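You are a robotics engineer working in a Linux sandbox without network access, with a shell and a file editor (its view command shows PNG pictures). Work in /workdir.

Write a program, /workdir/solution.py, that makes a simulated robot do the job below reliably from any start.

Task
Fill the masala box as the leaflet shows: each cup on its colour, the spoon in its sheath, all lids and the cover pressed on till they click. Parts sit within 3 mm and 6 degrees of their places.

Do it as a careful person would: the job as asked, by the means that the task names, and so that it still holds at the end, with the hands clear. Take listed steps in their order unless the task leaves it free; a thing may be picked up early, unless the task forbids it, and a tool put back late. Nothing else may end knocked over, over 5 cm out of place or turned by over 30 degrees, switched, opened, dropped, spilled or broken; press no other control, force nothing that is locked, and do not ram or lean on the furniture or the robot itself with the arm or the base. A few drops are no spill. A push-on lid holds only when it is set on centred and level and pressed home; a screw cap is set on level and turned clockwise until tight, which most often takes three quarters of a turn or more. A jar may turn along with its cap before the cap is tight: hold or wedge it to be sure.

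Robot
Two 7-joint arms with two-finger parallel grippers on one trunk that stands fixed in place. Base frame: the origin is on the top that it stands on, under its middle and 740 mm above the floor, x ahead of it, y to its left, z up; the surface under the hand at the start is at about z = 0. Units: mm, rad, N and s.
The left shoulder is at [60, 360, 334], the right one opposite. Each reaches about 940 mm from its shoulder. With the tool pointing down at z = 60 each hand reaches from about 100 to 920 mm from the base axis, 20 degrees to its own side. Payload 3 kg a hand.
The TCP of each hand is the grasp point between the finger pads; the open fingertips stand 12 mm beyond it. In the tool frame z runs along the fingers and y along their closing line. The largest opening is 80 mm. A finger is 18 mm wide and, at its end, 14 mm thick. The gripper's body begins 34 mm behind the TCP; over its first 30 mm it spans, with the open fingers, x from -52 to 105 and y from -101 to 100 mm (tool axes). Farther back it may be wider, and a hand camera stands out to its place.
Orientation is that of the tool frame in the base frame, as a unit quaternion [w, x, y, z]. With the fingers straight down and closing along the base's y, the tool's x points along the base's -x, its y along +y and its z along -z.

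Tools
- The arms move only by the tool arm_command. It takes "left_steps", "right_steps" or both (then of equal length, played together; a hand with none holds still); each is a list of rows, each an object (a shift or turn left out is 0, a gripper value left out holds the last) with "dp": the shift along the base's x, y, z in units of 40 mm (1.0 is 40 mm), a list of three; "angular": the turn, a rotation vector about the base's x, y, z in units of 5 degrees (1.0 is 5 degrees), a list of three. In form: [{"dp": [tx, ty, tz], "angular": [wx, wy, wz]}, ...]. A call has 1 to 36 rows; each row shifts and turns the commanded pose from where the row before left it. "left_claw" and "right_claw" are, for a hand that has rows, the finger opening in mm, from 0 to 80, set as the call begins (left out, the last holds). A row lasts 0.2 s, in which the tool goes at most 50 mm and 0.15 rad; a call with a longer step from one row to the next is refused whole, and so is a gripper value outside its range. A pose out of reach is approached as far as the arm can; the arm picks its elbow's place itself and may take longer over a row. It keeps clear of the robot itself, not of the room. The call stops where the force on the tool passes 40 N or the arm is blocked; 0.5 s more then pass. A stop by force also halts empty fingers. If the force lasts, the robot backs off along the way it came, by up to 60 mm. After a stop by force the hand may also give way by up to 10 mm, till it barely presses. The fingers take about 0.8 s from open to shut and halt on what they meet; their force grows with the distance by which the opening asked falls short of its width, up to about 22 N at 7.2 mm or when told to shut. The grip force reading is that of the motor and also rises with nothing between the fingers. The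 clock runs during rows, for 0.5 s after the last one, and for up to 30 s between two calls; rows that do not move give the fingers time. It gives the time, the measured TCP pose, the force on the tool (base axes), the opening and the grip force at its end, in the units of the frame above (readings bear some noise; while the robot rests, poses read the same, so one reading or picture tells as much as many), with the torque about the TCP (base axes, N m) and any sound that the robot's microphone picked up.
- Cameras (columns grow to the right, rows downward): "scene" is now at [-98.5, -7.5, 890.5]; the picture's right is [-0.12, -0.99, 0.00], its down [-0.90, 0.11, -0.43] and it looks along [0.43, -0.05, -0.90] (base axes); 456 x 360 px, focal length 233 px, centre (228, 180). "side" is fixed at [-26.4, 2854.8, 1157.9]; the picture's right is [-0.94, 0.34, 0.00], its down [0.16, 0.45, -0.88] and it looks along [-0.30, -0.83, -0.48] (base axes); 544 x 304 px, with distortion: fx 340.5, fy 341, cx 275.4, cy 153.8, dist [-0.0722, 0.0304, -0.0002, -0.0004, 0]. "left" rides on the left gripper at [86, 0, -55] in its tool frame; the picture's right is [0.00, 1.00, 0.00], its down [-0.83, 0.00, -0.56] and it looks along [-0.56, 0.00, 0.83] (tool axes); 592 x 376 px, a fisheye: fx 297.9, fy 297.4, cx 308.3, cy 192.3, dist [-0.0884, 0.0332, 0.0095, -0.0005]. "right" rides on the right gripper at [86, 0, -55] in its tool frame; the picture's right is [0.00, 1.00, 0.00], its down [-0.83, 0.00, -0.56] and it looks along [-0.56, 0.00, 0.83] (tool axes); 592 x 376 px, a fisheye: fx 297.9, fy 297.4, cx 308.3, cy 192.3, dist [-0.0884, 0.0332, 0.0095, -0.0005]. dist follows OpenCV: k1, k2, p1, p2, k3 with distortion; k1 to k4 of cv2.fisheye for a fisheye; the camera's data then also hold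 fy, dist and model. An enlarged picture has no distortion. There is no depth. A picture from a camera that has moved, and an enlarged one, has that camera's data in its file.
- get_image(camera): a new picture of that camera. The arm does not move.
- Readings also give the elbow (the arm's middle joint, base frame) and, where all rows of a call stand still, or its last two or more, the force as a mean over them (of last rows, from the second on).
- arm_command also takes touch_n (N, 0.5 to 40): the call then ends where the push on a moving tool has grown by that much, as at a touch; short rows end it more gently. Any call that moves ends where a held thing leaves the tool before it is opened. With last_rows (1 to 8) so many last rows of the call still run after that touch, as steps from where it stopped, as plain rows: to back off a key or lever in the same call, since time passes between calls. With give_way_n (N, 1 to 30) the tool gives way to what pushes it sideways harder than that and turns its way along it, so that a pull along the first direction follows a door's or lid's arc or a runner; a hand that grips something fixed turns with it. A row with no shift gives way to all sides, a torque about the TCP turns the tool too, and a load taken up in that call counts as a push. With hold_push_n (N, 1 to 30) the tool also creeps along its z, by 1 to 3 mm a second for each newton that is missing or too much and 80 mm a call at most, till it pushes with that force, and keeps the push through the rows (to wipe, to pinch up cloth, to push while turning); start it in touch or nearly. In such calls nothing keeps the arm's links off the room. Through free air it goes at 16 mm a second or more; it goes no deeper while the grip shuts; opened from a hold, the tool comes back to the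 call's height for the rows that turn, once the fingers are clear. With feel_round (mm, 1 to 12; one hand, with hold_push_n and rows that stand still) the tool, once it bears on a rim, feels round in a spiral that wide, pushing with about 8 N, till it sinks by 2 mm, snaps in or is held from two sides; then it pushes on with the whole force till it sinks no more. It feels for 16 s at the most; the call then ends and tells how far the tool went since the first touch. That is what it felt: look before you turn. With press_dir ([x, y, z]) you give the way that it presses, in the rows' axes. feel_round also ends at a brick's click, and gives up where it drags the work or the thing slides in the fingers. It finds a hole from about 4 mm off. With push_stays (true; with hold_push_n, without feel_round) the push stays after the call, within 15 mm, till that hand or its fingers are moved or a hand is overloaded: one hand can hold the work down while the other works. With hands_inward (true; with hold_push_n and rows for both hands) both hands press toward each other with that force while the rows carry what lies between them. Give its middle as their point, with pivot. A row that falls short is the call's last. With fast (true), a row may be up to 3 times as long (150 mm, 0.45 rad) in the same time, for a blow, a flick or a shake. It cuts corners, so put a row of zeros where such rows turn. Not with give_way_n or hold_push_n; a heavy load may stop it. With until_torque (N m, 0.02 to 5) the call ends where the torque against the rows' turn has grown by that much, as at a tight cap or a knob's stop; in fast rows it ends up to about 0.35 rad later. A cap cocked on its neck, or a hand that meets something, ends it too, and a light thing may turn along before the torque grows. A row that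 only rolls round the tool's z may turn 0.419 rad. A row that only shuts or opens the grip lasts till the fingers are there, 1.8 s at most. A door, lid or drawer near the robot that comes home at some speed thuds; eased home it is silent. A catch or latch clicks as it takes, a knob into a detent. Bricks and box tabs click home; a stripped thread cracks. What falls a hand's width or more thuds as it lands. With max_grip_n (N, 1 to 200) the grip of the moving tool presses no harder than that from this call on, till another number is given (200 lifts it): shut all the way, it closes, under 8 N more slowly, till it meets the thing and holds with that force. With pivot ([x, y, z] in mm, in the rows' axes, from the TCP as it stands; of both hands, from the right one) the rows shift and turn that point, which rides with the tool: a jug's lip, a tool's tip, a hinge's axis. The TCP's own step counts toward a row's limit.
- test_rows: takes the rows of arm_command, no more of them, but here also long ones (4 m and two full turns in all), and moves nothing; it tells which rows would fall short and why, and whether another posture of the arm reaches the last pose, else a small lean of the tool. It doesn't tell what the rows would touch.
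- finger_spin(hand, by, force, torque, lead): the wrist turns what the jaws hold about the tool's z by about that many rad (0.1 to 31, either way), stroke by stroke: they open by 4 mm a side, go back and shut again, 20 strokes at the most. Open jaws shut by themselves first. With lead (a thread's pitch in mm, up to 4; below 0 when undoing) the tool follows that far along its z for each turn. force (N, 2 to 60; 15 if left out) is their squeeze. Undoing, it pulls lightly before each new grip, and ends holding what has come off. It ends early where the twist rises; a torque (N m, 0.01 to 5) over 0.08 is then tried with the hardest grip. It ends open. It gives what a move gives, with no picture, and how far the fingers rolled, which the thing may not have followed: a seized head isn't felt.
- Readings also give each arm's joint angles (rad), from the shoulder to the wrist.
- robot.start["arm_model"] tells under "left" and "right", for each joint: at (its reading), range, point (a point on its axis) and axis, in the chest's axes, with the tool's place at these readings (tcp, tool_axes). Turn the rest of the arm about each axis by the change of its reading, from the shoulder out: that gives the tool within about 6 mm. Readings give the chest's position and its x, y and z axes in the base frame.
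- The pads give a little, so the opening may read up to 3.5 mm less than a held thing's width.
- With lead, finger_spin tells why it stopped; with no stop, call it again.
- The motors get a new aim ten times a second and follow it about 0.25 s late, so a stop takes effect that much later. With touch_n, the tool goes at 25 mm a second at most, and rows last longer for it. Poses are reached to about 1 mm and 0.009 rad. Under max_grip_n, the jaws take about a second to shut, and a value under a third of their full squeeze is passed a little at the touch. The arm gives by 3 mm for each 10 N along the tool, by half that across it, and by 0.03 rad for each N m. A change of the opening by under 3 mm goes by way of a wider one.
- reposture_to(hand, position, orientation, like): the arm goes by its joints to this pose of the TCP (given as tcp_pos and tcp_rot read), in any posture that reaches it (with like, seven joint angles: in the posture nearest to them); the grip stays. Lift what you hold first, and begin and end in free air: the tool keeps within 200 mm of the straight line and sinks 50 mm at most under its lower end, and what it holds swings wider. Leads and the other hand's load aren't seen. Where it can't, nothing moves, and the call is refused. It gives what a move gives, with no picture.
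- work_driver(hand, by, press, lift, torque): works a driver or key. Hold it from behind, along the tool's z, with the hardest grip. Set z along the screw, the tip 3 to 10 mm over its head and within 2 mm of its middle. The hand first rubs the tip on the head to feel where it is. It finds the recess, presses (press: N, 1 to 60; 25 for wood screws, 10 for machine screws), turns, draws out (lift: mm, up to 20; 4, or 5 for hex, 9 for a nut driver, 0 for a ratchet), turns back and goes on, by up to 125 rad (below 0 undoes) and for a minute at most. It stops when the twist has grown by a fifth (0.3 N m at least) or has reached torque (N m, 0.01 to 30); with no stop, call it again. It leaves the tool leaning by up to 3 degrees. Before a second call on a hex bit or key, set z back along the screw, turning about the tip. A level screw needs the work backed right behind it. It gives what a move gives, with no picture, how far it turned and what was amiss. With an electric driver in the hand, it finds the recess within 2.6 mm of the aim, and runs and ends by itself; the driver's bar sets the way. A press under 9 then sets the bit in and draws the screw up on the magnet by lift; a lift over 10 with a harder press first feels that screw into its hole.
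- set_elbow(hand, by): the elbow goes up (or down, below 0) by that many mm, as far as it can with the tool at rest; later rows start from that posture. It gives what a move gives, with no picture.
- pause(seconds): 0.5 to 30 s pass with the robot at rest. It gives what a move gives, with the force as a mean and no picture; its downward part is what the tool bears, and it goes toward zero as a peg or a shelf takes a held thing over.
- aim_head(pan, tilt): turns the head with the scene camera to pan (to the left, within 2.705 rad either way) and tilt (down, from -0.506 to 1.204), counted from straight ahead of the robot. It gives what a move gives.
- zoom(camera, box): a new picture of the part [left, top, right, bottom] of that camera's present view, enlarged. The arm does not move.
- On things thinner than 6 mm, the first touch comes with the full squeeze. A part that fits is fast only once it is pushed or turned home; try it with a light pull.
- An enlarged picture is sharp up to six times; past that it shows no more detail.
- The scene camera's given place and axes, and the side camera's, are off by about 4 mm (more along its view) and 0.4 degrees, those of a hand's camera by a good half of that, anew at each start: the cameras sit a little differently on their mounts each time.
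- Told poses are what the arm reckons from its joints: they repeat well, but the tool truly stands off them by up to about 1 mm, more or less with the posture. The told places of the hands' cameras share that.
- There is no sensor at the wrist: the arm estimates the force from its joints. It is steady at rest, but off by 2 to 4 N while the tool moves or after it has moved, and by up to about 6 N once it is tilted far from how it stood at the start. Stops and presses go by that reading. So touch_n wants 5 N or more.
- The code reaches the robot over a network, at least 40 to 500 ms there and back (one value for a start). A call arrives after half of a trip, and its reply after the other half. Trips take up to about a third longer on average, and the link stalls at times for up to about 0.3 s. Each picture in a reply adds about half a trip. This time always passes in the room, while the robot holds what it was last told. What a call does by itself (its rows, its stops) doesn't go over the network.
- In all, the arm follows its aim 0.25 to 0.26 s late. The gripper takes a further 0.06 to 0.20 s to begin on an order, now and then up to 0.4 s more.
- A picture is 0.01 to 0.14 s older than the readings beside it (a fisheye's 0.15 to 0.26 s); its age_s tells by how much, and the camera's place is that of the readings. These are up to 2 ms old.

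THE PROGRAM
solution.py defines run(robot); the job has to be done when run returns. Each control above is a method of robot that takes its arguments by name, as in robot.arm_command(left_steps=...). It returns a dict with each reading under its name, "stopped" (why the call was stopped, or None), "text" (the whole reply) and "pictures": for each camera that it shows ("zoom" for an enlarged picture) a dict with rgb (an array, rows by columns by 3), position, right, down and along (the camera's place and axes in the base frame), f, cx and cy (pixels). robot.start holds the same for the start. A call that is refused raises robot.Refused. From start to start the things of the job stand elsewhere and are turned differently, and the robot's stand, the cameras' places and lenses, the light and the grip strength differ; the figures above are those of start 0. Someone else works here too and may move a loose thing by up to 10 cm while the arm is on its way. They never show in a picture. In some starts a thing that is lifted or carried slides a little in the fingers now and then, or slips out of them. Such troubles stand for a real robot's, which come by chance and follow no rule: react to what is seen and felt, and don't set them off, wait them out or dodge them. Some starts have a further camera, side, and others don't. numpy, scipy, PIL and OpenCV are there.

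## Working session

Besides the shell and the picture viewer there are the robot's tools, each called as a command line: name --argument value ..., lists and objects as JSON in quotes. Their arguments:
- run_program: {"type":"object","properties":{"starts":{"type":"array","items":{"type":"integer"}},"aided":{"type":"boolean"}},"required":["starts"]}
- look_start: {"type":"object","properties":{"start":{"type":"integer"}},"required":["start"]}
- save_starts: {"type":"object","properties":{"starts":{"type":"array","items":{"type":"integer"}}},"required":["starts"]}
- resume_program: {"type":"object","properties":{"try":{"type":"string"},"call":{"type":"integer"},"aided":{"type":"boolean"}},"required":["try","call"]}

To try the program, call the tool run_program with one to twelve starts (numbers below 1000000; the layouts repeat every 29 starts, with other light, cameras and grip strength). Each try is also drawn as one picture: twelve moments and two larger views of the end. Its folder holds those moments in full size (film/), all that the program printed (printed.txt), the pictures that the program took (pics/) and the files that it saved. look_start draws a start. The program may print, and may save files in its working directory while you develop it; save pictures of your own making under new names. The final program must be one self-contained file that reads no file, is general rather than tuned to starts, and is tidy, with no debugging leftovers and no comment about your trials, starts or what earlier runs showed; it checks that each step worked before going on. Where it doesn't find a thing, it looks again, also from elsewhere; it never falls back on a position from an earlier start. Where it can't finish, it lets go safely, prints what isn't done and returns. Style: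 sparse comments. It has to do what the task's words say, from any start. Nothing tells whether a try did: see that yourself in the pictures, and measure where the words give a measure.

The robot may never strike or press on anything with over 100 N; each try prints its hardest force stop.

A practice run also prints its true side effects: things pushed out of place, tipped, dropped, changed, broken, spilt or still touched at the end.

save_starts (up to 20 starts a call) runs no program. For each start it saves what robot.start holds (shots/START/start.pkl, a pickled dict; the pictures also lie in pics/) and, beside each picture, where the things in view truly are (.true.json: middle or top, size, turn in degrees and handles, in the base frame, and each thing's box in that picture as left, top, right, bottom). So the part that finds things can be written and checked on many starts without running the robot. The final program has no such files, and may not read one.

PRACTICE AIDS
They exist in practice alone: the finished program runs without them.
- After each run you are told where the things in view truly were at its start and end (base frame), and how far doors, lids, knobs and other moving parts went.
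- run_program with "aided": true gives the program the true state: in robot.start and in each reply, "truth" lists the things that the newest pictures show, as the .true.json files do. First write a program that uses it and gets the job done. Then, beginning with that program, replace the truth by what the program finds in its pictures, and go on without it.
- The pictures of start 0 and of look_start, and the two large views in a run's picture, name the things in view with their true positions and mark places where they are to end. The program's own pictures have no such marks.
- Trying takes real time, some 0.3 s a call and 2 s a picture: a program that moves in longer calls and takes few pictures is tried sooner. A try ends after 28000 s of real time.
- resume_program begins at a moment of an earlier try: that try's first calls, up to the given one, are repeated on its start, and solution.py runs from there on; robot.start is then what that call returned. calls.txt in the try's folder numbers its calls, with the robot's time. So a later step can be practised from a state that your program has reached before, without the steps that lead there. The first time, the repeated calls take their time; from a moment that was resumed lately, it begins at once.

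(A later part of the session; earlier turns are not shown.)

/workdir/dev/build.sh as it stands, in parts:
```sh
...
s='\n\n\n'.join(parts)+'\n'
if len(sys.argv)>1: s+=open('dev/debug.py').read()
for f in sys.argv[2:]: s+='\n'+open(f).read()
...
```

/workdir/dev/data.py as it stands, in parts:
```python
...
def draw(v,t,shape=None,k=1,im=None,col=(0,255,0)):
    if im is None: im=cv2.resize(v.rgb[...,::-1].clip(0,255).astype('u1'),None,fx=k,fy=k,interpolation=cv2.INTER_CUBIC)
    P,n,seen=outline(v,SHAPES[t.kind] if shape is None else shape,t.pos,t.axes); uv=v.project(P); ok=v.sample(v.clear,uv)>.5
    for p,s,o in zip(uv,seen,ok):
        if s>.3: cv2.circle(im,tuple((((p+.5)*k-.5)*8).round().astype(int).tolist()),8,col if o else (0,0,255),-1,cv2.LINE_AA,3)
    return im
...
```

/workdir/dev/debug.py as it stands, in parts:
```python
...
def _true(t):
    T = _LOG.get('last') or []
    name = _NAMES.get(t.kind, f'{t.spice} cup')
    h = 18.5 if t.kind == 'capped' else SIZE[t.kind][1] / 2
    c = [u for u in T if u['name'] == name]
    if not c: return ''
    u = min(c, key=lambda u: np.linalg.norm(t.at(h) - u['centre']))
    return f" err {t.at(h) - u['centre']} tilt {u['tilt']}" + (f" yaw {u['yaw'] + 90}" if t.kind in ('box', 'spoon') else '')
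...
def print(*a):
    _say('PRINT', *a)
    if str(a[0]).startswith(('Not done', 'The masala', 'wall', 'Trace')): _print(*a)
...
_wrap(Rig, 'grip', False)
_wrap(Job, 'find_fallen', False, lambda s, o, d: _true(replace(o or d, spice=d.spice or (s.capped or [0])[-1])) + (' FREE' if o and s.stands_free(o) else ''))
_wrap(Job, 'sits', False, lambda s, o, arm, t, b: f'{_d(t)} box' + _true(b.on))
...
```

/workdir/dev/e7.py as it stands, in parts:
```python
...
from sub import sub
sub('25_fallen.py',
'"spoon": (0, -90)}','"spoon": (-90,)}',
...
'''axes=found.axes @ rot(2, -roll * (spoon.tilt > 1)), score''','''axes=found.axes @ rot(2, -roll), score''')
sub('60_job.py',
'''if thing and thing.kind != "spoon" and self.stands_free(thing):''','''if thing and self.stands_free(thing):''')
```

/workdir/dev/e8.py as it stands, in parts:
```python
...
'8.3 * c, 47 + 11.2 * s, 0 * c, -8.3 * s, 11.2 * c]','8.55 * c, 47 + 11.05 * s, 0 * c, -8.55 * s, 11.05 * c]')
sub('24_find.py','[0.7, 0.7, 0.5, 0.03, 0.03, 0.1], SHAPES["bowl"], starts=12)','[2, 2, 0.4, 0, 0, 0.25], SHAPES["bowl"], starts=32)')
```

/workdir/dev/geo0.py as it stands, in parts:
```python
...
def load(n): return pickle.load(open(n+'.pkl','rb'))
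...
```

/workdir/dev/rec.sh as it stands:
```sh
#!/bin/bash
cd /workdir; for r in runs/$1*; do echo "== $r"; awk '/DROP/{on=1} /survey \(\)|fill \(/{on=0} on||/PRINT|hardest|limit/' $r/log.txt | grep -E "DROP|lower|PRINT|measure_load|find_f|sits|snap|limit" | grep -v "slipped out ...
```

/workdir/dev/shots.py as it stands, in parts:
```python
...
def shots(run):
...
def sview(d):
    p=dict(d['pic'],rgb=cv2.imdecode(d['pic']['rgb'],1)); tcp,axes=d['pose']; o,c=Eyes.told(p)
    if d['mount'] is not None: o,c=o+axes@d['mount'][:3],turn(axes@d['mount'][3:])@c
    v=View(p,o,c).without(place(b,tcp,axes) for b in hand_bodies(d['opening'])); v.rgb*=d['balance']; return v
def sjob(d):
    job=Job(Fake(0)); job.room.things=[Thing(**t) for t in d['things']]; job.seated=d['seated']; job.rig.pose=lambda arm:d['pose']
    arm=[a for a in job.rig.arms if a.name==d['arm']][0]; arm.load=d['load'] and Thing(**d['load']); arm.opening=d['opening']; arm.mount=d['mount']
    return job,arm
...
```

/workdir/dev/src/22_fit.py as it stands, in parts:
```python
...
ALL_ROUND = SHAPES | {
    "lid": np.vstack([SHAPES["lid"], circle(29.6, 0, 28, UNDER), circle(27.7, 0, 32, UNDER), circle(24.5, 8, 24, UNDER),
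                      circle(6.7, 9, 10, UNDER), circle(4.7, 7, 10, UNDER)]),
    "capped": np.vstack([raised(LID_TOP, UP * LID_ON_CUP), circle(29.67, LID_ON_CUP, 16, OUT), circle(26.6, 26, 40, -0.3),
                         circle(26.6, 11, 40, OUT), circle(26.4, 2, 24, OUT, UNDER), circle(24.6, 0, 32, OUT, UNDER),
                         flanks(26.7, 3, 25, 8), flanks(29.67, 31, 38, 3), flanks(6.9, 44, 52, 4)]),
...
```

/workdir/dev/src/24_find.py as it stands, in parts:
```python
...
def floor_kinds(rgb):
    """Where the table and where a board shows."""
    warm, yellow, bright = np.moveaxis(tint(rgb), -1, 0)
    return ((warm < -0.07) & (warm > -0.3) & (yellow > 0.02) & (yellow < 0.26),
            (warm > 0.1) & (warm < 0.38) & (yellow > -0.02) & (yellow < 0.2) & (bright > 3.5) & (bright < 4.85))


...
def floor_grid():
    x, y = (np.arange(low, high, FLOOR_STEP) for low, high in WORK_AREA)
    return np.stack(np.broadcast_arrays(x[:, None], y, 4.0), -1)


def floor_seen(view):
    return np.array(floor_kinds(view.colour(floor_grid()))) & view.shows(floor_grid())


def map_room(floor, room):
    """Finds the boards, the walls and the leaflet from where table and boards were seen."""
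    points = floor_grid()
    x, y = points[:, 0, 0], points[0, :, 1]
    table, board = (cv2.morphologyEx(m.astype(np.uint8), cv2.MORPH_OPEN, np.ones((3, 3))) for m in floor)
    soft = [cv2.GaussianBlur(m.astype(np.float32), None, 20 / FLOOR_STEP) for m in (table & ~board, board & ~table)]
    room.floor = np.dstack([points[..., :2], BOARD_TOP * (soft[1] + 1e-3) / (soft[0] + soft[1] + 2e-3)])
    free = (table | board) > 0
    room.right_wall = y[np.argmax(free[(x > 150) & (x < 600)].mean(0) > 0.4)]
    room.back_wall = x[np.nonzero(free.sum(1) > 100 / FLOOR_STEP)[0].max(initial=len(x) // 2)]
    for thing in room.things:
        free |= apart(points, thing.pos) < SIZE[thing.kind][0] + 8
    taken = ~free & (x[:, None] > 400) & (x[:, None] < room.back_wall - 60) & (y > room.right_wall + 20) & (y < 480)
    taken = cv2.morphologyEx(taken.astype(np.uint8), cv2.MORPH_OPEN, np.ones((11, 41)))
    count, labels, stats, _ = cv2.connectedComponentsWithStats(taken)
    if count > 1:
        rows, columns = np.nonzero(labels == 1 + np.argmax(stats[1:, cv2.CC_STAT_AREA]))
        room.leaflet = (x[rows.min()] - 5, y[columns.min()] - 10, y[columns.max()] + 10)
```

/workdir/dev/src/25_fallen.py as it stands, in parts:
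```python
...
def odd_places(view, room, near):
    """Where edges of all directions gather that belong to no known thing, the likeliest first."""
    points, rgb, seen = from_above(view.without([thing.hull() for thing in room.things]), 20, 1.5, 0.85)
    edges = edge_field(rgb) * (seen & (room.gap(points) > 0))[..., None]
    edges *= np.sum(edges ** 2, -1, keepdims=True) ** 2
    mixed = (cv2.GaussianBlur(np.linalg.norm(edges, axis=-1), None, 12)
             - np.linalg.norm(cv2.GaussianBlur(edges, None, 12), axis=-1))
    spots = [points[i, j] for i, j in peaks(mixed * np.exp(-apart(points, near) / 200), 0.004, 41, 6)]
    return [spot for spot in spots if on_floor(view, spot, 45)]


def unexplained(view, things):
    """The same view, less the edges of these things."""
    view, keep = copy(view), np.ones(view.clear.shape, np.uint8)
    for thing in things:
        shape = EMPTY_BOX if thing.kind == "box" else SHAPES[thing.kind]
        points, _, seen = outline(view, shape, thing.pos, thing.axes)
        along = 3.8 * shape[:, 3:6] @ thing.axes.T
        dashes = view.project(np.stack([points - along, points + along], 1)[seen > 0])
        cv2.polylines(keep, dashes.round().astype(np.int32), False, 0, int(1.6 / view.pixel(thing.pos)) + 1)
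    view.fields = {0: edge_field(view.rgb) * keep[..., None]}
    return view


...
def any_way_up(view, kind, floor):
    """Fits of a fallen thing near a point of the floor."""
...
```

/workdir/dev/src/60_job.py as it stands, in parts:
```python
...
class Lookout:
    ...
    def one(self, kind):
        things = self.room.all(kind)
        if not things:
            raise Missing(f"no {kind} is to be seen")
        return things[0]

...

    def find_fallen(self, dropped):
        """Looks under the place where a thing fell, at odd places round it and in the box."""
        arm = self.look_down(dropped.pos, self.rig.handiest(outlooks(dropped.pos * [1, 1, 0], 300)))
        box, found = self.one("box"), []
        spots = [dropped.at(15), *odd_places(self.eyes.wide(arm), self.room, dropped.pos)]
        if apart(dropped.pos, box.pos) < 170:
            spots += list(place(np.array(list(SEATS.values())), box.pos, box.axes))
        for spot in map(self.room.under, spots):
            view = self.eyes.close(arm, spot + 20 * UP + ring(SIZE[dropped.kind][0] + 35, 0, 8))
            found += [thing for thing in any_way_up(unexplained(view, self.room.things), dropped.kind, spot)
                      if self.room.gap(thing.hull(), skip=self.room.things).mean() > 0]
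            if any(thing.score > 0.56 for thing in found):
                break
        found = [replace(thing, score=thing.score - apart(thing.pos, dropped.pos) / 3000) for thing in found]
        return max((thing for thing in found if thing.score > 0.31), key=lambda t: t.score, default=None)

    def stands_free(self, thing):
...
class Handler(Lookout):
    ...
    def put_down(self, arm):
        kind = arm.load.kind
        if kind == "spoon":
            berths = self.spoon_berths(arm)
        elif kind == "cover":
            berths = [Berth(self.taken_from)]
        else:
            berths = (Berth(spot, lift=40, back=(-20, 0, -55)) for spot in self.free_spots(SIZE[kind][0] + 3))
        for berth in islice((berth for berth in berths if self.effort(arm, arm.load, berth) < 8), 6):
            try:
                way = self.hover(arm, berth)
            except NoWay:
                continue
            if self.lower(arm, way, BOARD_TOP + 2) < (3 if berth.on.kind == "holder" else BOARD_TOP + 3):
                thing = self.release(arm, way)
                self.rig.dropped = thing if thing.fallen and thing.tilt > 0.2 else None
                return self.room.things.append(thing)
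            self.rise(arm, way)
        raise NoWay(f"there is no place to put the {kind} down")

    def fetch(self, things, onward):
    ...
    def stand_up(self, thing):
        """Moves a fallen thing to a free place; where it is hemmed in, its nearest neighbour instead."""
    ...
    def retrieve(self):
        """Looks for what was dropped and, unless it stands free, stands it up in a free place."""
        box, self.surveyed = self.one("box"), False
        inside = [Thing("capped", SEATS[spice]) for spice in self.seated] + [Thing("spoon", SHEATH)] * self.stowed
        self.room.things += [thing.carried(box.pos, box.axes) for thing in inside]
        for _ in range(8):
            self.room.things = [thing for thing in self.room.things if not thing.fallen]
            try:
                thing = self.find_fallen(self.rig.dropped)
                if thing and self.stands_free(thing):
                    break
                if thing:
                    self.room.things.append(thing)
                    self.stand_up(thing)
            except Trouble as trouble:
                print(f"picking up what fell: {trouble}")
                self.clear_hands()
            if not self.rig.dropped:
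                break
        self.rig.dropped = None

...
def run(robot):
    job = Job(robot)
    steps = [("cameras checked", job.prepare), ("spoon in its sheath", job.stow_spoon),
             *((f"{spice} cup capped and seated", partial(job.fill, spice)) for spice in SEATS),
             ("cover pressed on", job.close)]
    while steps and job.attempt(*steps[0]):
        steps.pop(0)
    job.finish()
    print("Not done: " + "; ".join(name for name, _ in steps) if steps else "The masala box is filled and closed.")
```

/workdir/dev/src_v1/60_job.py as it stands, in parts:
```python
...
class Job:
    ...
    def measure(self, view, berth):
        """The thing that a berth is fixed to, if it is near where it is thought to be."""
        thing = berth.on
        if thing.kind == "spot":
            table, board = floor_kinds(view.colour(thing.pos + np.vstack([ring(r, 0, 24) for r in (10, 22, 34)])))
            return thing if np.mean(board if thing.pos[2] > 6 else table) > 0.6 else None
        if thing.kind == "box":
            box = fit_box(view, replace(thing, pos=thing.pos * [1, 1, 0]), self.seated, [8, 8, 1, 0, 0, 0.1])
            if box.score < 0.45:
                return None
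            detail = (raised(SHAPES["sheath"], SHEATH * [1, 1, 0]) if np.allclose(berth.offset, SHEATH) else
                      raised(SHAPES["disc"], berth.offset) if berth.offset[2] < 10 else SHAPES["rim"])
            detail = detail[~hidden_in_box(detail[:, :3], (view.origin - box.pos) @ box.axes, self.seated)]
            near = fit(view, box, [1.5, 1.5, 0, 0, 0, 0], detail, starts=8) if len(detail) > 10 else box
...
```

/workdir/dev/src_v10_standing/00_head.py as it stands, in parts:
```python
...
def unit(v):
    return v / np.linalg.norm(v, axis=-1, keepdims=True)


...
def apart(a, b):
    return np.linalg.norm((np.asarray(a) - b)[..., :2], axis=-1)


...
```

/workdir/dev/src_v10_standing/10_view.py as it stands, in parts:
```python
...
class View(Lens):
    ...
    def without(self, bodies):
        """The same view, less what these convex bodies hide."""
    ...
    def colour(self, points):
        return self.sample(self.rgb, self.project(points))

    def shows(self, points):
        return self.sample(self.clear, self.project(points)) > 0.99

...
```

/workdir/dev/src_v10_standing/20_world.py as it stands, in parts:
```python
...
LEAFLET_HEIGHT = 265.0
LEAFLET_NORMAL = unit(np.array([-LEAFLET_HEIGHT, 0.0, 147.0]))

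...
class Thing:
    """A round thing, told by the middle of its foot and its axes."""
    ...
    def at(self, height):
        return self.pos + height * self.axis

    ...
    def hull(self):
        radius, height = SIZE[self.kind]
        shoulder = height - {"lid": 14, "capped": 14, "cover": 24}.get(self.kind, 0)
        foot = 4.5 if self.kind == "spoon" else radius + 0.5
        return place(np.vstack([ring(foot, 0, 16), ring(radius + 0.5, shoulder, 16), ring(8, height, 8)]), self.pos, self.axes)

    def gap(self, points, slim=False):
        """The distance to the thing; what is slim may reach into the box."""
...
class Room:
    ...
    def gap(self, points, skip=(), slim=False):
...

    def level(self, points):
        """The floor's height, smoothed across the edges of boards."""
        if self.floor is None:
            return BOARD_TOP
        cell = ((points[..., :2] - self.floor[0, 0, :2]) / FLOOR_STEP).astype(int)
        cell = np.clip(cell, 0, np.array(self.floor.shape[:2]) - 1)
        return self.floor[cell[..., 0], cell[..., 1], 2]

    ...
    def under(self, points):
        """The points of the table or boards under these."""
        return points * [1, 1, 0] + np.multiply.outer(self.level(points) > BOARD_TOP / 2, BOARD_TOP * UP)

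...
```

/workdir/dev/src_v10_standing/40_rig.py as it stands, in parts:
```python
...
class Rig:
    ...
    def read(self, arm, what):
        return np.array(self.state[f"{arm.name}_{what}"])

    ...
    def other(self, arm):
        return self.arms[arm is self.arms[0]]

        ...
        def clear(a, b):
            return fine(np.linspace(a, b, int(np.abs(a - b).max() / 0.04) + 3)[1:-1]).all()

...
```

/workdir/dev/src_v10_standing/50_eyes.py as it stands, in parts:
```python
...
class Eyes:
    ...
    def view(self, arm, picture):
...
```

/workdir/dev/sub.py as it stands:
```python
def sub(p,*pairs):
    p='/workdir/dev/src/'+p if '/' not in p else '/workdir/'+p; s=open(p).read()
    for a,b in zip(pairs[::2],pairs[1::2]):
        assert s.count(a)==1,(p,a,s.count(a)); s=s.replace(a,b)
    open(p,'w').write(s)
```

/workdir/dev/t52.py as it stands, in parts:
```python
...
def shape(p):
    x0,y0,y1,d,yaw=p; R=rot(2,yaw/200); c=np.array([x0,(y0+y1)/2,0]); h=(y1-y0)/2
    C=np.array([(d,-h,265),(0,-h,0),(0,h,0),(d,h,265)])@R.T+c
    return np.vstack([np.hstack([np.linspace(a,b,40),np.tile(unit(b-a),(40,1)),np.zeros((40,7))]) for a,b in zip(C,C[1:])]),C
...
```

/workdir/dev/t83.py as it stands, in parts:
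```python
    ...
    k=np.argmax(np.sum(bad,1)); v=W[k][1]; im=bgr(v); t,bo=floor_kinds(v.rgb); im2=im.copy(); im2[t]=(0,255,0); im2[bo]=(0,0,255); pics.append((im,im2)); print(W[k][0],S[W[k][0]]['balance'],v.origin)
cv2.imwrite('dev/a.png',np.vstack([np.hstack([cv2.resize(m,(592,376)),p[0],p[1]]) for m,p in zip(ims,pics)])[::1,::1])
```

```bash
cd /workdir; python - <<'E'
import sys; sys.path.insert(0,'/workdir/dev')
from sub import sub
sub('24_find.py','''    return np.array(floor_kinds(view.colour(floor_grid()))) & view.shows(floor_grid())
''','''    """Where table and boards show, less specks such as those of the leaflet's print."""
    seen = np.array(floor_kinds(view.colour(floor_grid()))) & view.shows(floor_grid())
    return np.array([cv2.morphologyEx(m.astype(np.uint8), cv2.MORPH_OPEN, np.ones((5, 5))) for m in seen]) > 0
''','''    table, board = (cv2.morphologyEx(m.astype(np.uint8), cv2.MORPH_OPEN, np.ones((3, 3))) for m in floor)
''','''    table, board = floor
''','''    free = (table | board) > 0
''','''    free = table | board
''')
E
for s in 605 607; do echo "=== $s"; awk '/DROP lid/{n++; on=1} /survey \(\)/{on=0} on && n==1' runs/037_start$s/log.txt | grep -E "DROP|lower|PRINT|measure_load|find_f|sits|limit|measure ->|grip -> " | sed -e 's/  */ /g' -e 's/ off .*//' -e 's/picking up what fell//' -e 's/measure_load -> None \[[^]]*\]/load/' -e 's/find_fallen ->/FF/' -e 's/cup capped and seated//' | cut -c1-130 | head -50; done; grep -c "DROP lid" runs/037_start605/log.txt
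```

```text
=== 605
[129 178] DROP lid path [482.7 88.8 152.2] box 332.0
[130 180] grip -> 44.6 
[132 184] PRINT salt : the lid slipped out of the left hand
[133 185] grip -> 26.0 
[138 188] FF <lid [478.6 150.2 35.3] t149.4 s0.59> err [-0.2 -0. -0. ] tilt 150
[144 210] measure -> <lid [479.9 149.4 36.1] t149.5 s0.55> err [ 1.1 -0.7 0.8] tilt 150
[147 215] lower -> 9.5 way [479.1 148.1 36.8] lean 25 yaw 71
[152 222] measure -> <lid [480.2 149.7 35.9] t149.6 s0.50> err [ 1.4 -0.5 0.5] tilt 150
[155 226] lower -> 10.3 way [481.8 149.8 36.6] lean 25 yaw 172
[160 235] measure -> <lid [479.7 150. 36. ] t149.3 s0.54> err [ 0.9 -0.2 0.7] tilt 150
[163 239] lower -> 20.7 way [478. 149.8 35.8] lean 43 yaw 21
[164 241] PRINT : the lid was missed
[173 251] FF <lid [569.5 -45.3 41.9] t106.6 s0.53> err [ 93.1 -180.2 13.5] tilt 150
[174 269] grip -> 70.0 
[178 273] measure -> <cup cardamom [571.5 25.7 0. ] t0.0 s0.62> err [-0.5 0.7 -0.5] tilt 0
[181 278] lower -> 2.0 way [571.5 25.7 23.9] lean 15 yaw -60
[182 279] grip -> 52.0 
[187 286] load ax [-14.8 -0. ] s0.70 err [ 0.8 -0.4 0.2] tilt 0
[187 286] measure -> <spot [380. 130. 12.] t0.0 s0.00> 
[190 292] lower -> 1.1 way [379.3 130.1 35.9] lean 15 yaw 170
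[191 293] grip -> 62.0 
[201 298] FF <lid [531.4 -54. 39. ] t99.6 s0.54> err [ 61.2 -199. 12. ] tilt 150
[202 329] grip -> 78.0 
[206 333] measure -> <lid [526.6 -53.4 37.9] t92.6 s0.46> err [ 56.6 -198.5 12.4] tilt 150
[209 338] lower -> -0.0 way [528. -53.4 41.7] lean 37 yaw 180
[210 340] grip -> 0.0 
[211 341] grip -> 78.0 
[217 349] measure -> <lid [522.4 -57.2 39.4] t83.6 s0.47> err [ 52.3 -202.1 15.8] tilt 150
[217 349] PRINT : the left arm cannot get there
[228 354] FF <lid [531.1 -63.4 39.5] t96.9 s0.49> err [ 61. -208.2 13. ] tilt 150
[232 391] measure -> <lid [529.7 -63.5 47.7] t95.4 s0.39> err [ 59.6 -208.8 21.6] tilt 150
[235 396] lower -> 0.2 way [532.5 -61.8 51.6] lean 29 yaw -172
[236 398] grip -> 0.0 
[237 399] grip -> 77.6 
[242 403] measure -> <lid [528.6 -62.3 45.9] t94.6 s0.43> err [ 58.6 -207.4 19.9] tilt 150
[245 408] lower -> 0.3 way [531.3 -60.6 49.8] lean 30 yaw -170
[246 409] grip -> 0.0 
[247 411] grip -> 78.2 
[252 415] measure -> <lid [528.3 -58.3 54.8] t91.2 s0.42> err [ 58.3 -203.4 29.6] tilt 150
[255 419] lower -> -0.3 way [530.8 -56.6 58.9] lean 32 yaw -170
[256 421] grip -> 0.0 
[257 423] grip -> 78.4 
[258 425] PRINT : the lid was missed
[264 429] FF <lid [531. -73.6 36. ] t97.6 s0.55> err [ 60.9 -217.9 9.4] tilt 150
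[268 446] measure -> <lid [529.2 -71.1 44.2] t95.8 s0.39> err [ 59.1 -216.2 18. ] tilt 150
[271 451] lower -> -0.6 way [532. -69.4 48.1] lean 29 yaw -171
[272 452] grip -> 0.0 
[273 454] grip -> 78.0 
[278 458] measure -> <lid [529.4 -67.5 53. ] t92.2 s0.38> err [ 59.3 -212.6 27.6] tilt 150
[281 463] lower -> 0.5 way [531.9 -65.8 57.1] lean 31 yaw -170
=== 607
[159 234] DROP lid path [ 414.3 -262.1 139.3] box 113.0
[160 235] grip -> 44.6 
[162 239] PRINT chilli : the lid slipped out of the left hand
[163 240] grip -> 26.0 
[168 244] FF <lid [ 439.6 -288.2 23.6] t149.7 s0.64> err [-0.3 0.1 0.3] tilt 150
[174 264] measure -> <lid [ 439.2 -288.3 23.6] t149.5 s0.49> err [-0.8 0. 0.3] tilt 150
[177 269] lower -> 0.6 way [ 438. -287.5 24.6] lean 14 yaw -39
[178 271] grip -> 58.3 
[184 281] load ax [19.8 -0.3] s0.35 err [-0.5 0. 1.2] tilt 100
[184 281] measure -> <spot [390. 10. 12.] t0.0 s0.00> 
[187 287] lower -> 2.5 way [391. 10.3 41.8] lean 60 yaw 59
[188 288] grip -> 68.2 
[195 294] FF <lid [496.2 -30.3 23. ] t108.4 s0.69> err [104.8 7. -4.7] tilt 123
[196 310] grip -> 30.1 
[202 320] measure -> None 
[202 320] PRINT : the lid is not as it seemed
[209 326] FF <lid [491.2 -22.8 37.7] t108.2 s0.77> err [99.8 14.2 10. ] tilt 123
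[213 345] measure -> None 
[213 345] PRINT : the lid is not as it seemed
[221 355] FF <lid [493.6 -22.8 30.4] t108.2 s0.73> err [102.2 14.2 2.7] tilt 123
[227 378] measure -> None 
[227 378] PRINT : the lid is not as it seemed
[234 384] FF <lid [496.4 -21.6 24.3] t109.1 s0.73> err [105.1 15.4 -3.6] tilt 123
[238 403] measure -> None 
[238 403] PRINT : the lid is not as it seemed
[247 414] FF <lid [494.6 -24.6 28.4] t107.5 s0.64> err [103.2 12.5 0.8] tilt 123
[248 430] grip -> 30.1 
[253 436] measure -> None 
[253 436] PRINT : the lid is not as it seemed
[261 447] FF <lid [491.7 -23.3 36.9] t108.1 s0.74> err [100.3 13.6 9.1] tilt 123
[265 466] measure -> None 
[265 466] PRINT : the lid is not as it seemed
[272 472] FF <lid [491.2 -27. 37.7] t108.1 s0.77> err [99.8 10. 10. ] tilt 123
[276 491] measure -> None 
[276 491] PRINT : the lid is not as it seemed
1
```

```bash
cd /workdir; python - <<'E'
import sys; sys.path.insert(0,'/workdir/dev')
from sub import sub
sub('20_world.py','''    def level(self, points):
''','''    def leaflet_face(self):
        front, right, left = self.leaflet
        top = np.array([front + LEAFLET_SLANT, 0, LEAFLET_HEIGHT])
        return np.vstack([np.linspace([front, y, 0], top + [0, y, 0], 20) for y in np.linspace(right, left, 20)])

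    def level(self, points):
''','''LEAFLET_NORMAL = unit(np.array([-LEAFLET_HEIGHT, 0.0, 147.0]))''','''LEAFLET_SLANT = 147.0
LEAFLET_NORMAL = unit(np.array([-LEAFLET_HEIGHT, 0.0, LEAFLET_SLANT]))''')
sub('25_fallen.py','''def unexplained(view, things):
    """The same view, less the edges of these things."""
    view, keep = copy(view), np.ones(view.clear.shape, np.uint8)
    for thing in things:
''','''def unexplained(view, room):
    """The same view, less the edges of the known things and of the leaflet's drawings."""
    view, keep = copy(view), view.without([room.leaflet_face()]).clear.astype(np.uint8)
    for thing in room.things:
''','''view.without([thing.hull() for thing in room.things]), 20''','''view.without([room.leaflet_face(), *(t.hull() for t in room.things)]), 20''')
sub('60_job.py','unexplained(view, self.room.things)','unexplained(view, self.room)',
'''    def find_fallen(self, dropped):
        """Looks under the place where a thing fell, at odd places round it and in the box."""
''','''    def find_fallen(self, dropped, doubtful):
        """Looks under the place where a thing fell, at odd places round it and in the box."""
        def worth(thing):
            doubts = sum(apart(thing.at(20), other.at(20)) < 25 for other in doubtful)
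            return thing.score - apart(thing.pos, dropped.pos) / 3000 - 0.06 * doubts

''','''            if any(thing.score > 0.56 for thing in found):
                break
        found = [replace(thing, score=thing.score - apart(thing.pos, dropped.pos) / 3000) for thing in found]
        return max((thing for thing in found if thing.score > 0.31), key=lambda t: t.score, default=None)
''','''            if any(worth(thing) > 0.54 for thing in found):
                break
        return max((thing for thing in found if thing.score > 0.33), key=worth, default=None)
''','''        box, self.surveyed = self.one("box"), False
''','''        box, tried, self.surveyed = self.one("box"), [], False
''','''                thing = self.find_fallen(self.rig.dropped)
''','''                thing = self.find_fallen(self.rig.dropped, tried)
''','''                    self.room.things.append(thing)
                    self.stand_up(thing)
''','''                    self.room.things.append(thing)
                    tried.append(thing)
                    self.stand_up(thing)
''')
sub('dev/debug.py',"lambda s, o, d: _true(replace(o or d","lambda s, o, d, t: _true(replace(o or d")
E
grep -n "find_fallen\|stand_up" runs/037_start60[57]/log.txt runs/037_start6{09,11}/log.txt | grep find_f | sed -e 's/runs.037_start//' -e 's/.log.txt:[0-9]*:/ /' -e 's/  */ /g' | awk '{print $1,$2}' | tr -d '[' | tr '\n' ';'
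cat > dev/t86.py <<'E'
exec(open('/workdir/dev/shots.py').read())
import re
FL={}
for d in pickle.load(open('/workdir/dev/floors.pkl','rb')):
    if d['a']==0: FL[d['run']]=d
g=floor_grid()
def roomed(job,run):
    d=FL[run]; F=np.unpackbits(d['F'],-1)[...,:g.shape[1]]
    floor=np.any([[cv2.morphologyEx(np.ascontiguousarray(m),cv2.MORPH_OPEN,np.ones((5,5)))>0 for m in f] for f in F],0)
    things=job.room.things; job.room.things=[Thing(**t) for t in d['things']]; map_room(floor,job.room); job.room.things=things
if __name__=='__main__':
  for run,kind,lo,hi in (('037_start607','lid',188,280),('037_start605','lid',164,270),('037_start611','capped',554,600)):
    S=shots(run); log=open(f'/workdir/runs/{run}/log.txt').read()
    ends=[int(m) for m in re.findall(r'\[ *(\d+) +\d+\] +find_fallen',log)]
    for e in [e for e in ends if lo<e<hi][:4]:
        w=max(n for n,d in S.items() if n<=e and d['pic'].get('model')=='fisheye'); d=S[w]
        job,arm=sjob(d); roomed(job,run); job.room.things=[t for t in job.room.things if not t.fallen]; v=sview(d)
        near=v.origin*[1,1,0]; spots=[near]+odd_places(v,job.room,near)
        T=[t for t in d['truth'] if t.get('tilt',0)>40]
        best=[]
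        for n in range(w+1,e+1):
            if n in S:
                z=sview(S[n]); spot=job.room.under(z.origin+z.axes[:,2]*(z.origin[2]-26)/-z.axes[2,2])
                f=[t for t in any_way_up(unexplained(z,job.room),kind,spot) if job.room.gap(t.hull(), skip=job.room.things).mean() > 0]
                if f: best.append(max(f,key=lambda t:t.score))
        print(run,e,'true',[t['centre'] for t in T][:1],'spots',np.array(spots)[:,:2].round().tolist(),'fits',[(b.at(12)[:2].round().tolist(),round(float(b.score),2)) for b in sorted(best,key=lambda t:-t.score)[:3]],flush=True)
E
time python dev/t86.py
```

```text
605 138;605 173;605 201;605 228;605 264;605 304;605 320;605 329;605 474;605 493;605 512;605 530;605 548;605 564;605 574;605 593;607 168;607 195;607 209;607 221;607 234;607 247;607 261;607 272;607 615;607 646;607 678;607 692;607 892;607 1149;607 1172;607 1180;607 1204;607 1245;607 1271;609 167;609 325;609 343;609 366;609 382;609 399;609 424;609 446;609 462;611 182;611 323;611 437;611 564;611 573;611 582;611 593;611 599;611 609;611 619;611 629;037_start607 195 true [[380.0, -37.0, 24.0]] spots [[387.0, 11.0], [384.0, -36.0], [462.0, -24.0], [501.0, 77.0], [188.0, -22.0], [446.0, 125.0], [264.0, 128.0]] fits [([395.0, 56.0], 0.23), ([405.0, 48.0], 0.21), ([423.0, 48.0], 0.2)]
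037_start607 209 true [[380.0, -37.0, 24.0]] spots [[392.0, 12.0], [374.0, -41.0], [463.0, -25.0], [295.0, -10.0], [185.0, -26.0], [461.0, 229.0], [503.0, 76.0]] fits [([445.0, -31.0], 0.43), ([416.0, -37.0], 0.41), ([394.0, -39.0], 0.4)]
037_start607 221 true [[380.0, -37.0, 24.0]] spots [[388.0, 12.0], [379.0, -36.0], [463.0, -23.0], [498.0, 75.0], [291.0, -20.0], [444.0, 127.0], [261.0, 129.0]] fits [([453.0, 75.0], 0.54), ([461.0, 36.0], 0.39), ([442.0, 21.0], 0.24)]
037_start607 234 true [[380.0, -37.0, 24.0]] spots [[393.0, 11.0], [387.0, -38.0], [464.0, -25.0], [188.0, -22.0], [291.0, -17.0], [503.0, 77.0], [270.0, 131.0]] fits [([378.0, -47.0], 0.51), ([371.0, -46.0], 0.44), ([380.0, -37.0], 0.41)]
037_start605 173 true [[482.0, 145.0, 25.0]] spots [[478.0, 87.0], [462.0, 140.0], [514.0, -73.0], [568.0, 56.0], [372.0, 210.0], [564.0, -18.0], [378.0, -57.0]] fits [([519.0, 80.0], 0.45), ([526.0, 51.0], 0.41), ([534.0, 59.0], 0.36)]
037_start605 201 true [[482.0, 145.0, 25.0]] spots [[569.0, -45.0], [516.0, -81.0], [459.0, 12.0], [498.0, 91.0]] fits [([541.0, -3.0], 0.55), ([541.0, -30.0], 0.5), ([525.0, -6.0], 0.45)]
037_start605 228 true [[482.0, 145.0, 25.0]] spots [[569.0, -46.0], [516.0, -81.0], [468.0, 136.0], [449.0, -66.0], [468.0, 21.0]] fits [([545.0, -71.0], 0.67), ([509.0, -92.0], 0.53), ([545.0, -65.0], 0.51)]
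037_start605 264 true [[482.0, 145.0, 25.0]] spots [[569.0, -45.0], [514.0, -85.0], [463.0, 137.0], [558.0, 171.0], [453.0, -63.0], [468.0, 21.0]] fits [([528.0, -29.0], 0.46), ([525.0, -26.0], 0.44)]
037_start611 564 true [[491.0, -301.0, 33.0]] spots [[469.0, -109.0], [516.0, -75.0], [481.0, -291.0], [468.0, -105.0], [240.0, -71.0], [526.0, -417.0]] fits [([491.0, -81.0], 0.26), ([494.0, -80.0], 0.25), ([497.0, -77.0], 0.09)]
037_start611 573 true [[491.0, -301.0, 33.0]] spots [[468.0, -109.0], [517.0, -75.0], [486.0, -291.0], [526.0, -417.0], [511.0, 180.0]] fits [([496.0, -93.0], 0.26), ([493.0, -77.0], 0.22), ([494.0, -75.0], 0.21)]
037_start611 582 true [[491.0, -301.0, 33.0]] spots [[468.0, -108.0], [517.0, -75.0], [483.0, -292.0], [508.0, 180.0]] fits [([490.0, -103.0], 0.21), ([478.0, -101.0], 0.2), ([493.0, -93.0], 0.15)]
037_start611 593 true [[491.0, -301.0, 33.0]] spots [[468.0, -105.0], [517.0, -74.0], [238.0, -70.0], [478.0, -259.0]] fits [([452.0, -101.0], 0.21), ([448.0, -157.0], 0.19), ([458.0, -102.0], 0.19)]
real	3m55.663s
user	4m22.548s
sys	0m8.794s
```

```bash
cd /workdir; cat > dev/t87.py <<'E'
exec(open('/workdir/dev/t86.py').read().split("if __name__")[0])
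ims=[]
for run,e,pos in (('037_start607',209,[491.2,-22.8,37.7]),('037_start605',228,[531.1,-63.4,39.5]),('037_start605',201,[531.4,-54,39]),('037_start607',221,[453,75,20])):
    S=shots(run); w=max(n for n,d in S.items() if n<=e and d['pic'].get('model')=='fisheye'); d=S[w]
    job,arm=sjob(d); roomed(job,run); job.room.things=[t for t in job.room.things if not t.fallen]
    def spot(z): return job.room.under(z.origin+z.axes[:,2]*(z.origin[2]-26)/-z.axes[2,2])
    z=min((sview(S[n]) for n in range(w+1,e+1) if n in S),key=lambda z:apart(spot(z),np.array(pos)))
    u=unexplained(z,job.room); f=max(any_way_up(u,'lid',spot(z)),key=lambda t:t.score); print(f.pos,np.degrees(f.tilt),f.score,job.room.leaflet,z.origin)
    a=draw(u,f,ALL_ROUND['lid']); b=np.repeat((np.linalg.norm(u.fields[0],axis=-1)*255).clip(0,255).astype('u1')[...,None],3,2)
    ims.append(cv2.resize(np.vstack([a,b]),(420,840),interpolation=cv2.INTER_AREA))
cv2.imwrite('dev/a.png',np.hstack(ims))
E
time python dev/t87.py
```

```text
[452.05 -30.7   32.66] 75.56421259826472 0.40478102647263886 (np.float64(495.0), np.float64(-415.0), np.float64(25.0)) [391.5   12.09 298.73]
[560.69 -71.4   49.42] 85.99647012110735 0.44439169995178596 (np.float64(550.0), np.float64(-465.0), np.float64(-25.0)) [569.31 -46.16 303.73]
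[554.31   7.09  32.25] 83.92735908448097 0.5007716042944004 (np.float64(550.0), np.float64(-465.0), np.float64(-25.0)) [568.76 -44.78 303.73]
[469.52  44.08  40.37] 102.52273513352249 0.3889029922989591 (np.float64(495.0), np.float64(-415.0), np.float64(25.0)) [388.37  12.15 298.23]
real	0m21.441s
user	0m22.861s
sys	0m1.080s
```

View /workdir/dev/a.png

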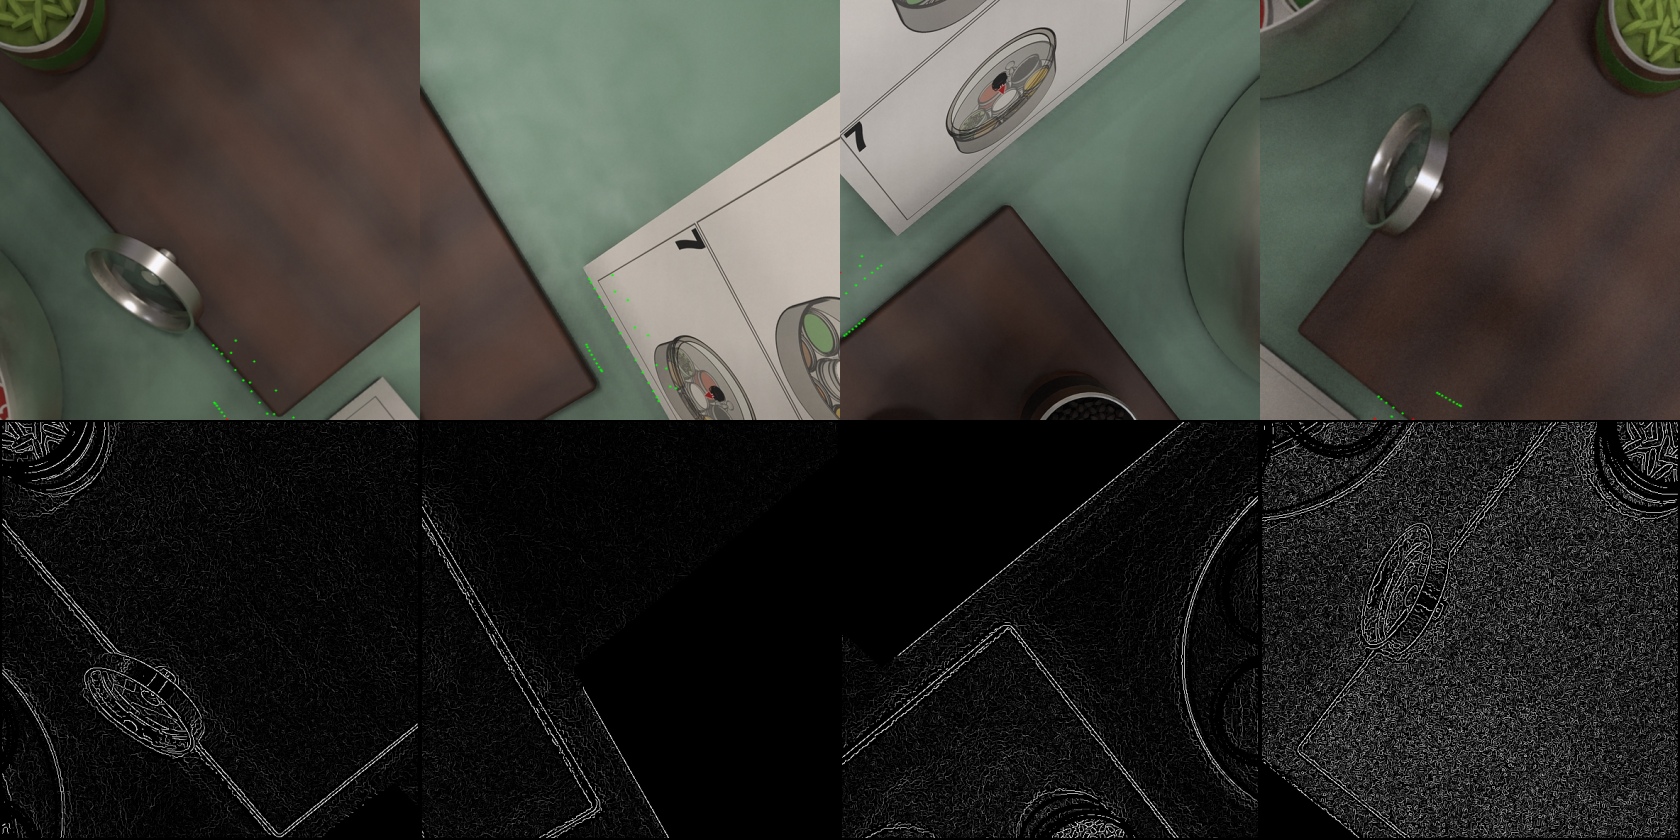

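```bash
cd /workdir; cat dev/build.sh; wc -l dev/src/*.py; cat dev/src/25_fallen.py
```

```text
#!/bin/bash
# build.sh [debug [extra.py]]
cd /workdir
python - "$@" <<'P'
import glob,sys
parts=[open(f).read().strip('\n') for f in sorted(glob.glob('dev/src/*.py'))]
s='\n\n\n'.join(parts)+'\n'
if len(sys.argv)>1: s+=open('dev/debug.py').read()
for f in sys.argv[2:]: s+='\n'+open(f).read()
open('solution.py','w').write(s); compile(s,'solution.py','exec'); print(len(s.split('\n')),'lines')
P
   96 dev/src/00_head.py
   91 dev/src/10_view.py
  116 dev/src/20_world.py
  118 dev/src/22_fit.py
  252 dev/src/24_find.py
   67 dev/src/25_fallen.py
   18 dev/src/26_mount.py
   96 dev/src/30_arm.py
  269 dev/src/40_rig.py
   77 dev/src/50_eyes.py
  100 dev/src/55_grips.py
  572 dev/src/60_job.py
 1872 total
# ---------------------------------------------------------------- finding what has fallen

FALLEN_TILTS = {"lid": (0, 35, 70, 120, 150, 180), "capped": (0, 40, 85, 150), "cup": (0,), "cover": (0, 15, 30),
                "spoon": (-90,)}
EMPTY_BOX = np.vstack([SHAPES["rim"], circle(98, 4, 72), *(
    raised(circle(*edge, 24), seat) for seat in SEATS.values() for edge in ((25.2, 0), (27.3, 5), (29.3, 5), (29.3, 0)))])


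def odd_places(view, room, near):
    """Where edges of all directions gather that belong to no known thing, the likeliest first."""
    points, rgb, seen = from_above(view.without([room.leaflet_face(), *(t.hull() for t in room.things)]), 20, 1.5, 0.85)
    edges = edge_field(rgb) * (seen & (room.gap(points) > 0))[..., None]
    edges *= np.sum(edges ** 2, -1, keepdims=True) ** 2
    mixed = (cv2.GaussianBlur(np.linalg.norm(edges, axis=-1), None, 12)
             - np.linalg.norm(cv2.GaussianBlur(edges, None, 12), axis=-1))
    spots = [points[i, j] for i, j in peaks(mixed * np.exp(-apart(points, near) / 200), 0.004, 41, 6)]
    return [spot for spot in spots if on_floor(view, spot, 45)]


def unexplained(view, room):
    """The same view, less the edges of the known things and of the leaflet's drawings."""
    view, keep = copy(view), view.without([room.leaflet_face()]).clear.astype(np.uint8)
    for thing in room.things:
        shape = EMPTY_BOX if thing.kind == "box" else SHAPES[thing.kind]
        points, _, seen = outline(view, shape, thing.pos, thing.axes)
        along = 3.8 * shape[:, 3:6] @ thing.axes.T
        dashes = view.project(np.stack([points - along, points + along], 1)[seen > 0])
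        cv2.polylines(keep, dashes.round().astype(np.int32), False, 0, int(1.6 / view.pixel(thing.pos)) + 1)
    view.fields = {0: edge_field(view.rgb) * keep[..., None]}
    return view


def fallen_poses(kind, floor, tilt, count=10000):
    """Random poses round a point of the floor; what lies nearly level may also lie on other things."""
    radius, height = SIZE[kind]
    axes = rot(2, RANDOM.uniform(-np.pi, np.pi, count)) @ rot(1, np.radians(RANDOM.normal(tilt, 5 * (kind != "spoon"), count)))
    pos = floor + RANDOM.uniform(-1, 1, (count, 3)) * (20 + radius / 3) - height / 2 * axes[..., 2]
    under = RANDOM.choice([0, 0, 4, 8, 12, 12, 30, 45, 60][:9 if tilt < 45 else 6], count)
    pos[:, 2] = floor[2] + 4 if kind == "spoon" else under - np.min(axes[:, 2] @ Thing(kind, 0 * UP).hull().T, 1)
    return pos, axes


def fit_rolled(view, spoon, leeway, roll):
    """Fits a lying spoon that has rolled by so much; it is told as if it had not."""
    shape = ALL_ROUND["spoon"]
    found = fit(view, replace(spoon, axes=spoon.axes @ rot(2, roll)), leeway * np.array([1, 1, 0, 0, 0, 0.04]), shape, starts=8)
    score = min(agreement(view, part, found) for part in np.split(shape, [48]))
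    return replace(found, axes=found.axes @ rot(2, -roll), score=score)


def fit_fallen(view, thing, leeway, starts=24):
    if thing.kind == "spoon":
        return max((fit_rolled(view, thing, leeway, roll) for roll in (-0.9, -0.6, 0, 0.6, 0.9)), key=lambda t: t.score)
    free = [1, 1, 2] + [1.2 / SIZE[thing.kind][0]] * 3
    return fit(view, thing, leeway * np.array(free), ALL_ROUND[thing.kind], starts=starts)


def any_way_up(view, kind, floor):
    """Fits of a fallen thing near a point of the floor."""
    blur = 2.0 ** max(np.round(np.log2((0.6 + SIZE[kind][0] / 40) / view.pixel(floor))), 0)
    found = []
    for tilt in FALLEN_TILTS[kind]:
        pos, axes = fallen_poses(kind, floor, tilt)
        best = np.argsort(-agreement(view, ALL_ROUND[kind][::5], Thing(kind, pos, axes), blur))[:6]
        found += [fit_fallen(view, Thing(kind, pos[i], axes[i], fallen=True), 6, 12) for i in best]
    found = [fit_fallen(view, thing, 3) for thing in sorted(found, key=lambda t: -t.score)[:6]]
    return [thing for thing in found if -10 < thing.hull()[:, 2].min() < (75 if thing.tilt < 0.7 else 22)]
```

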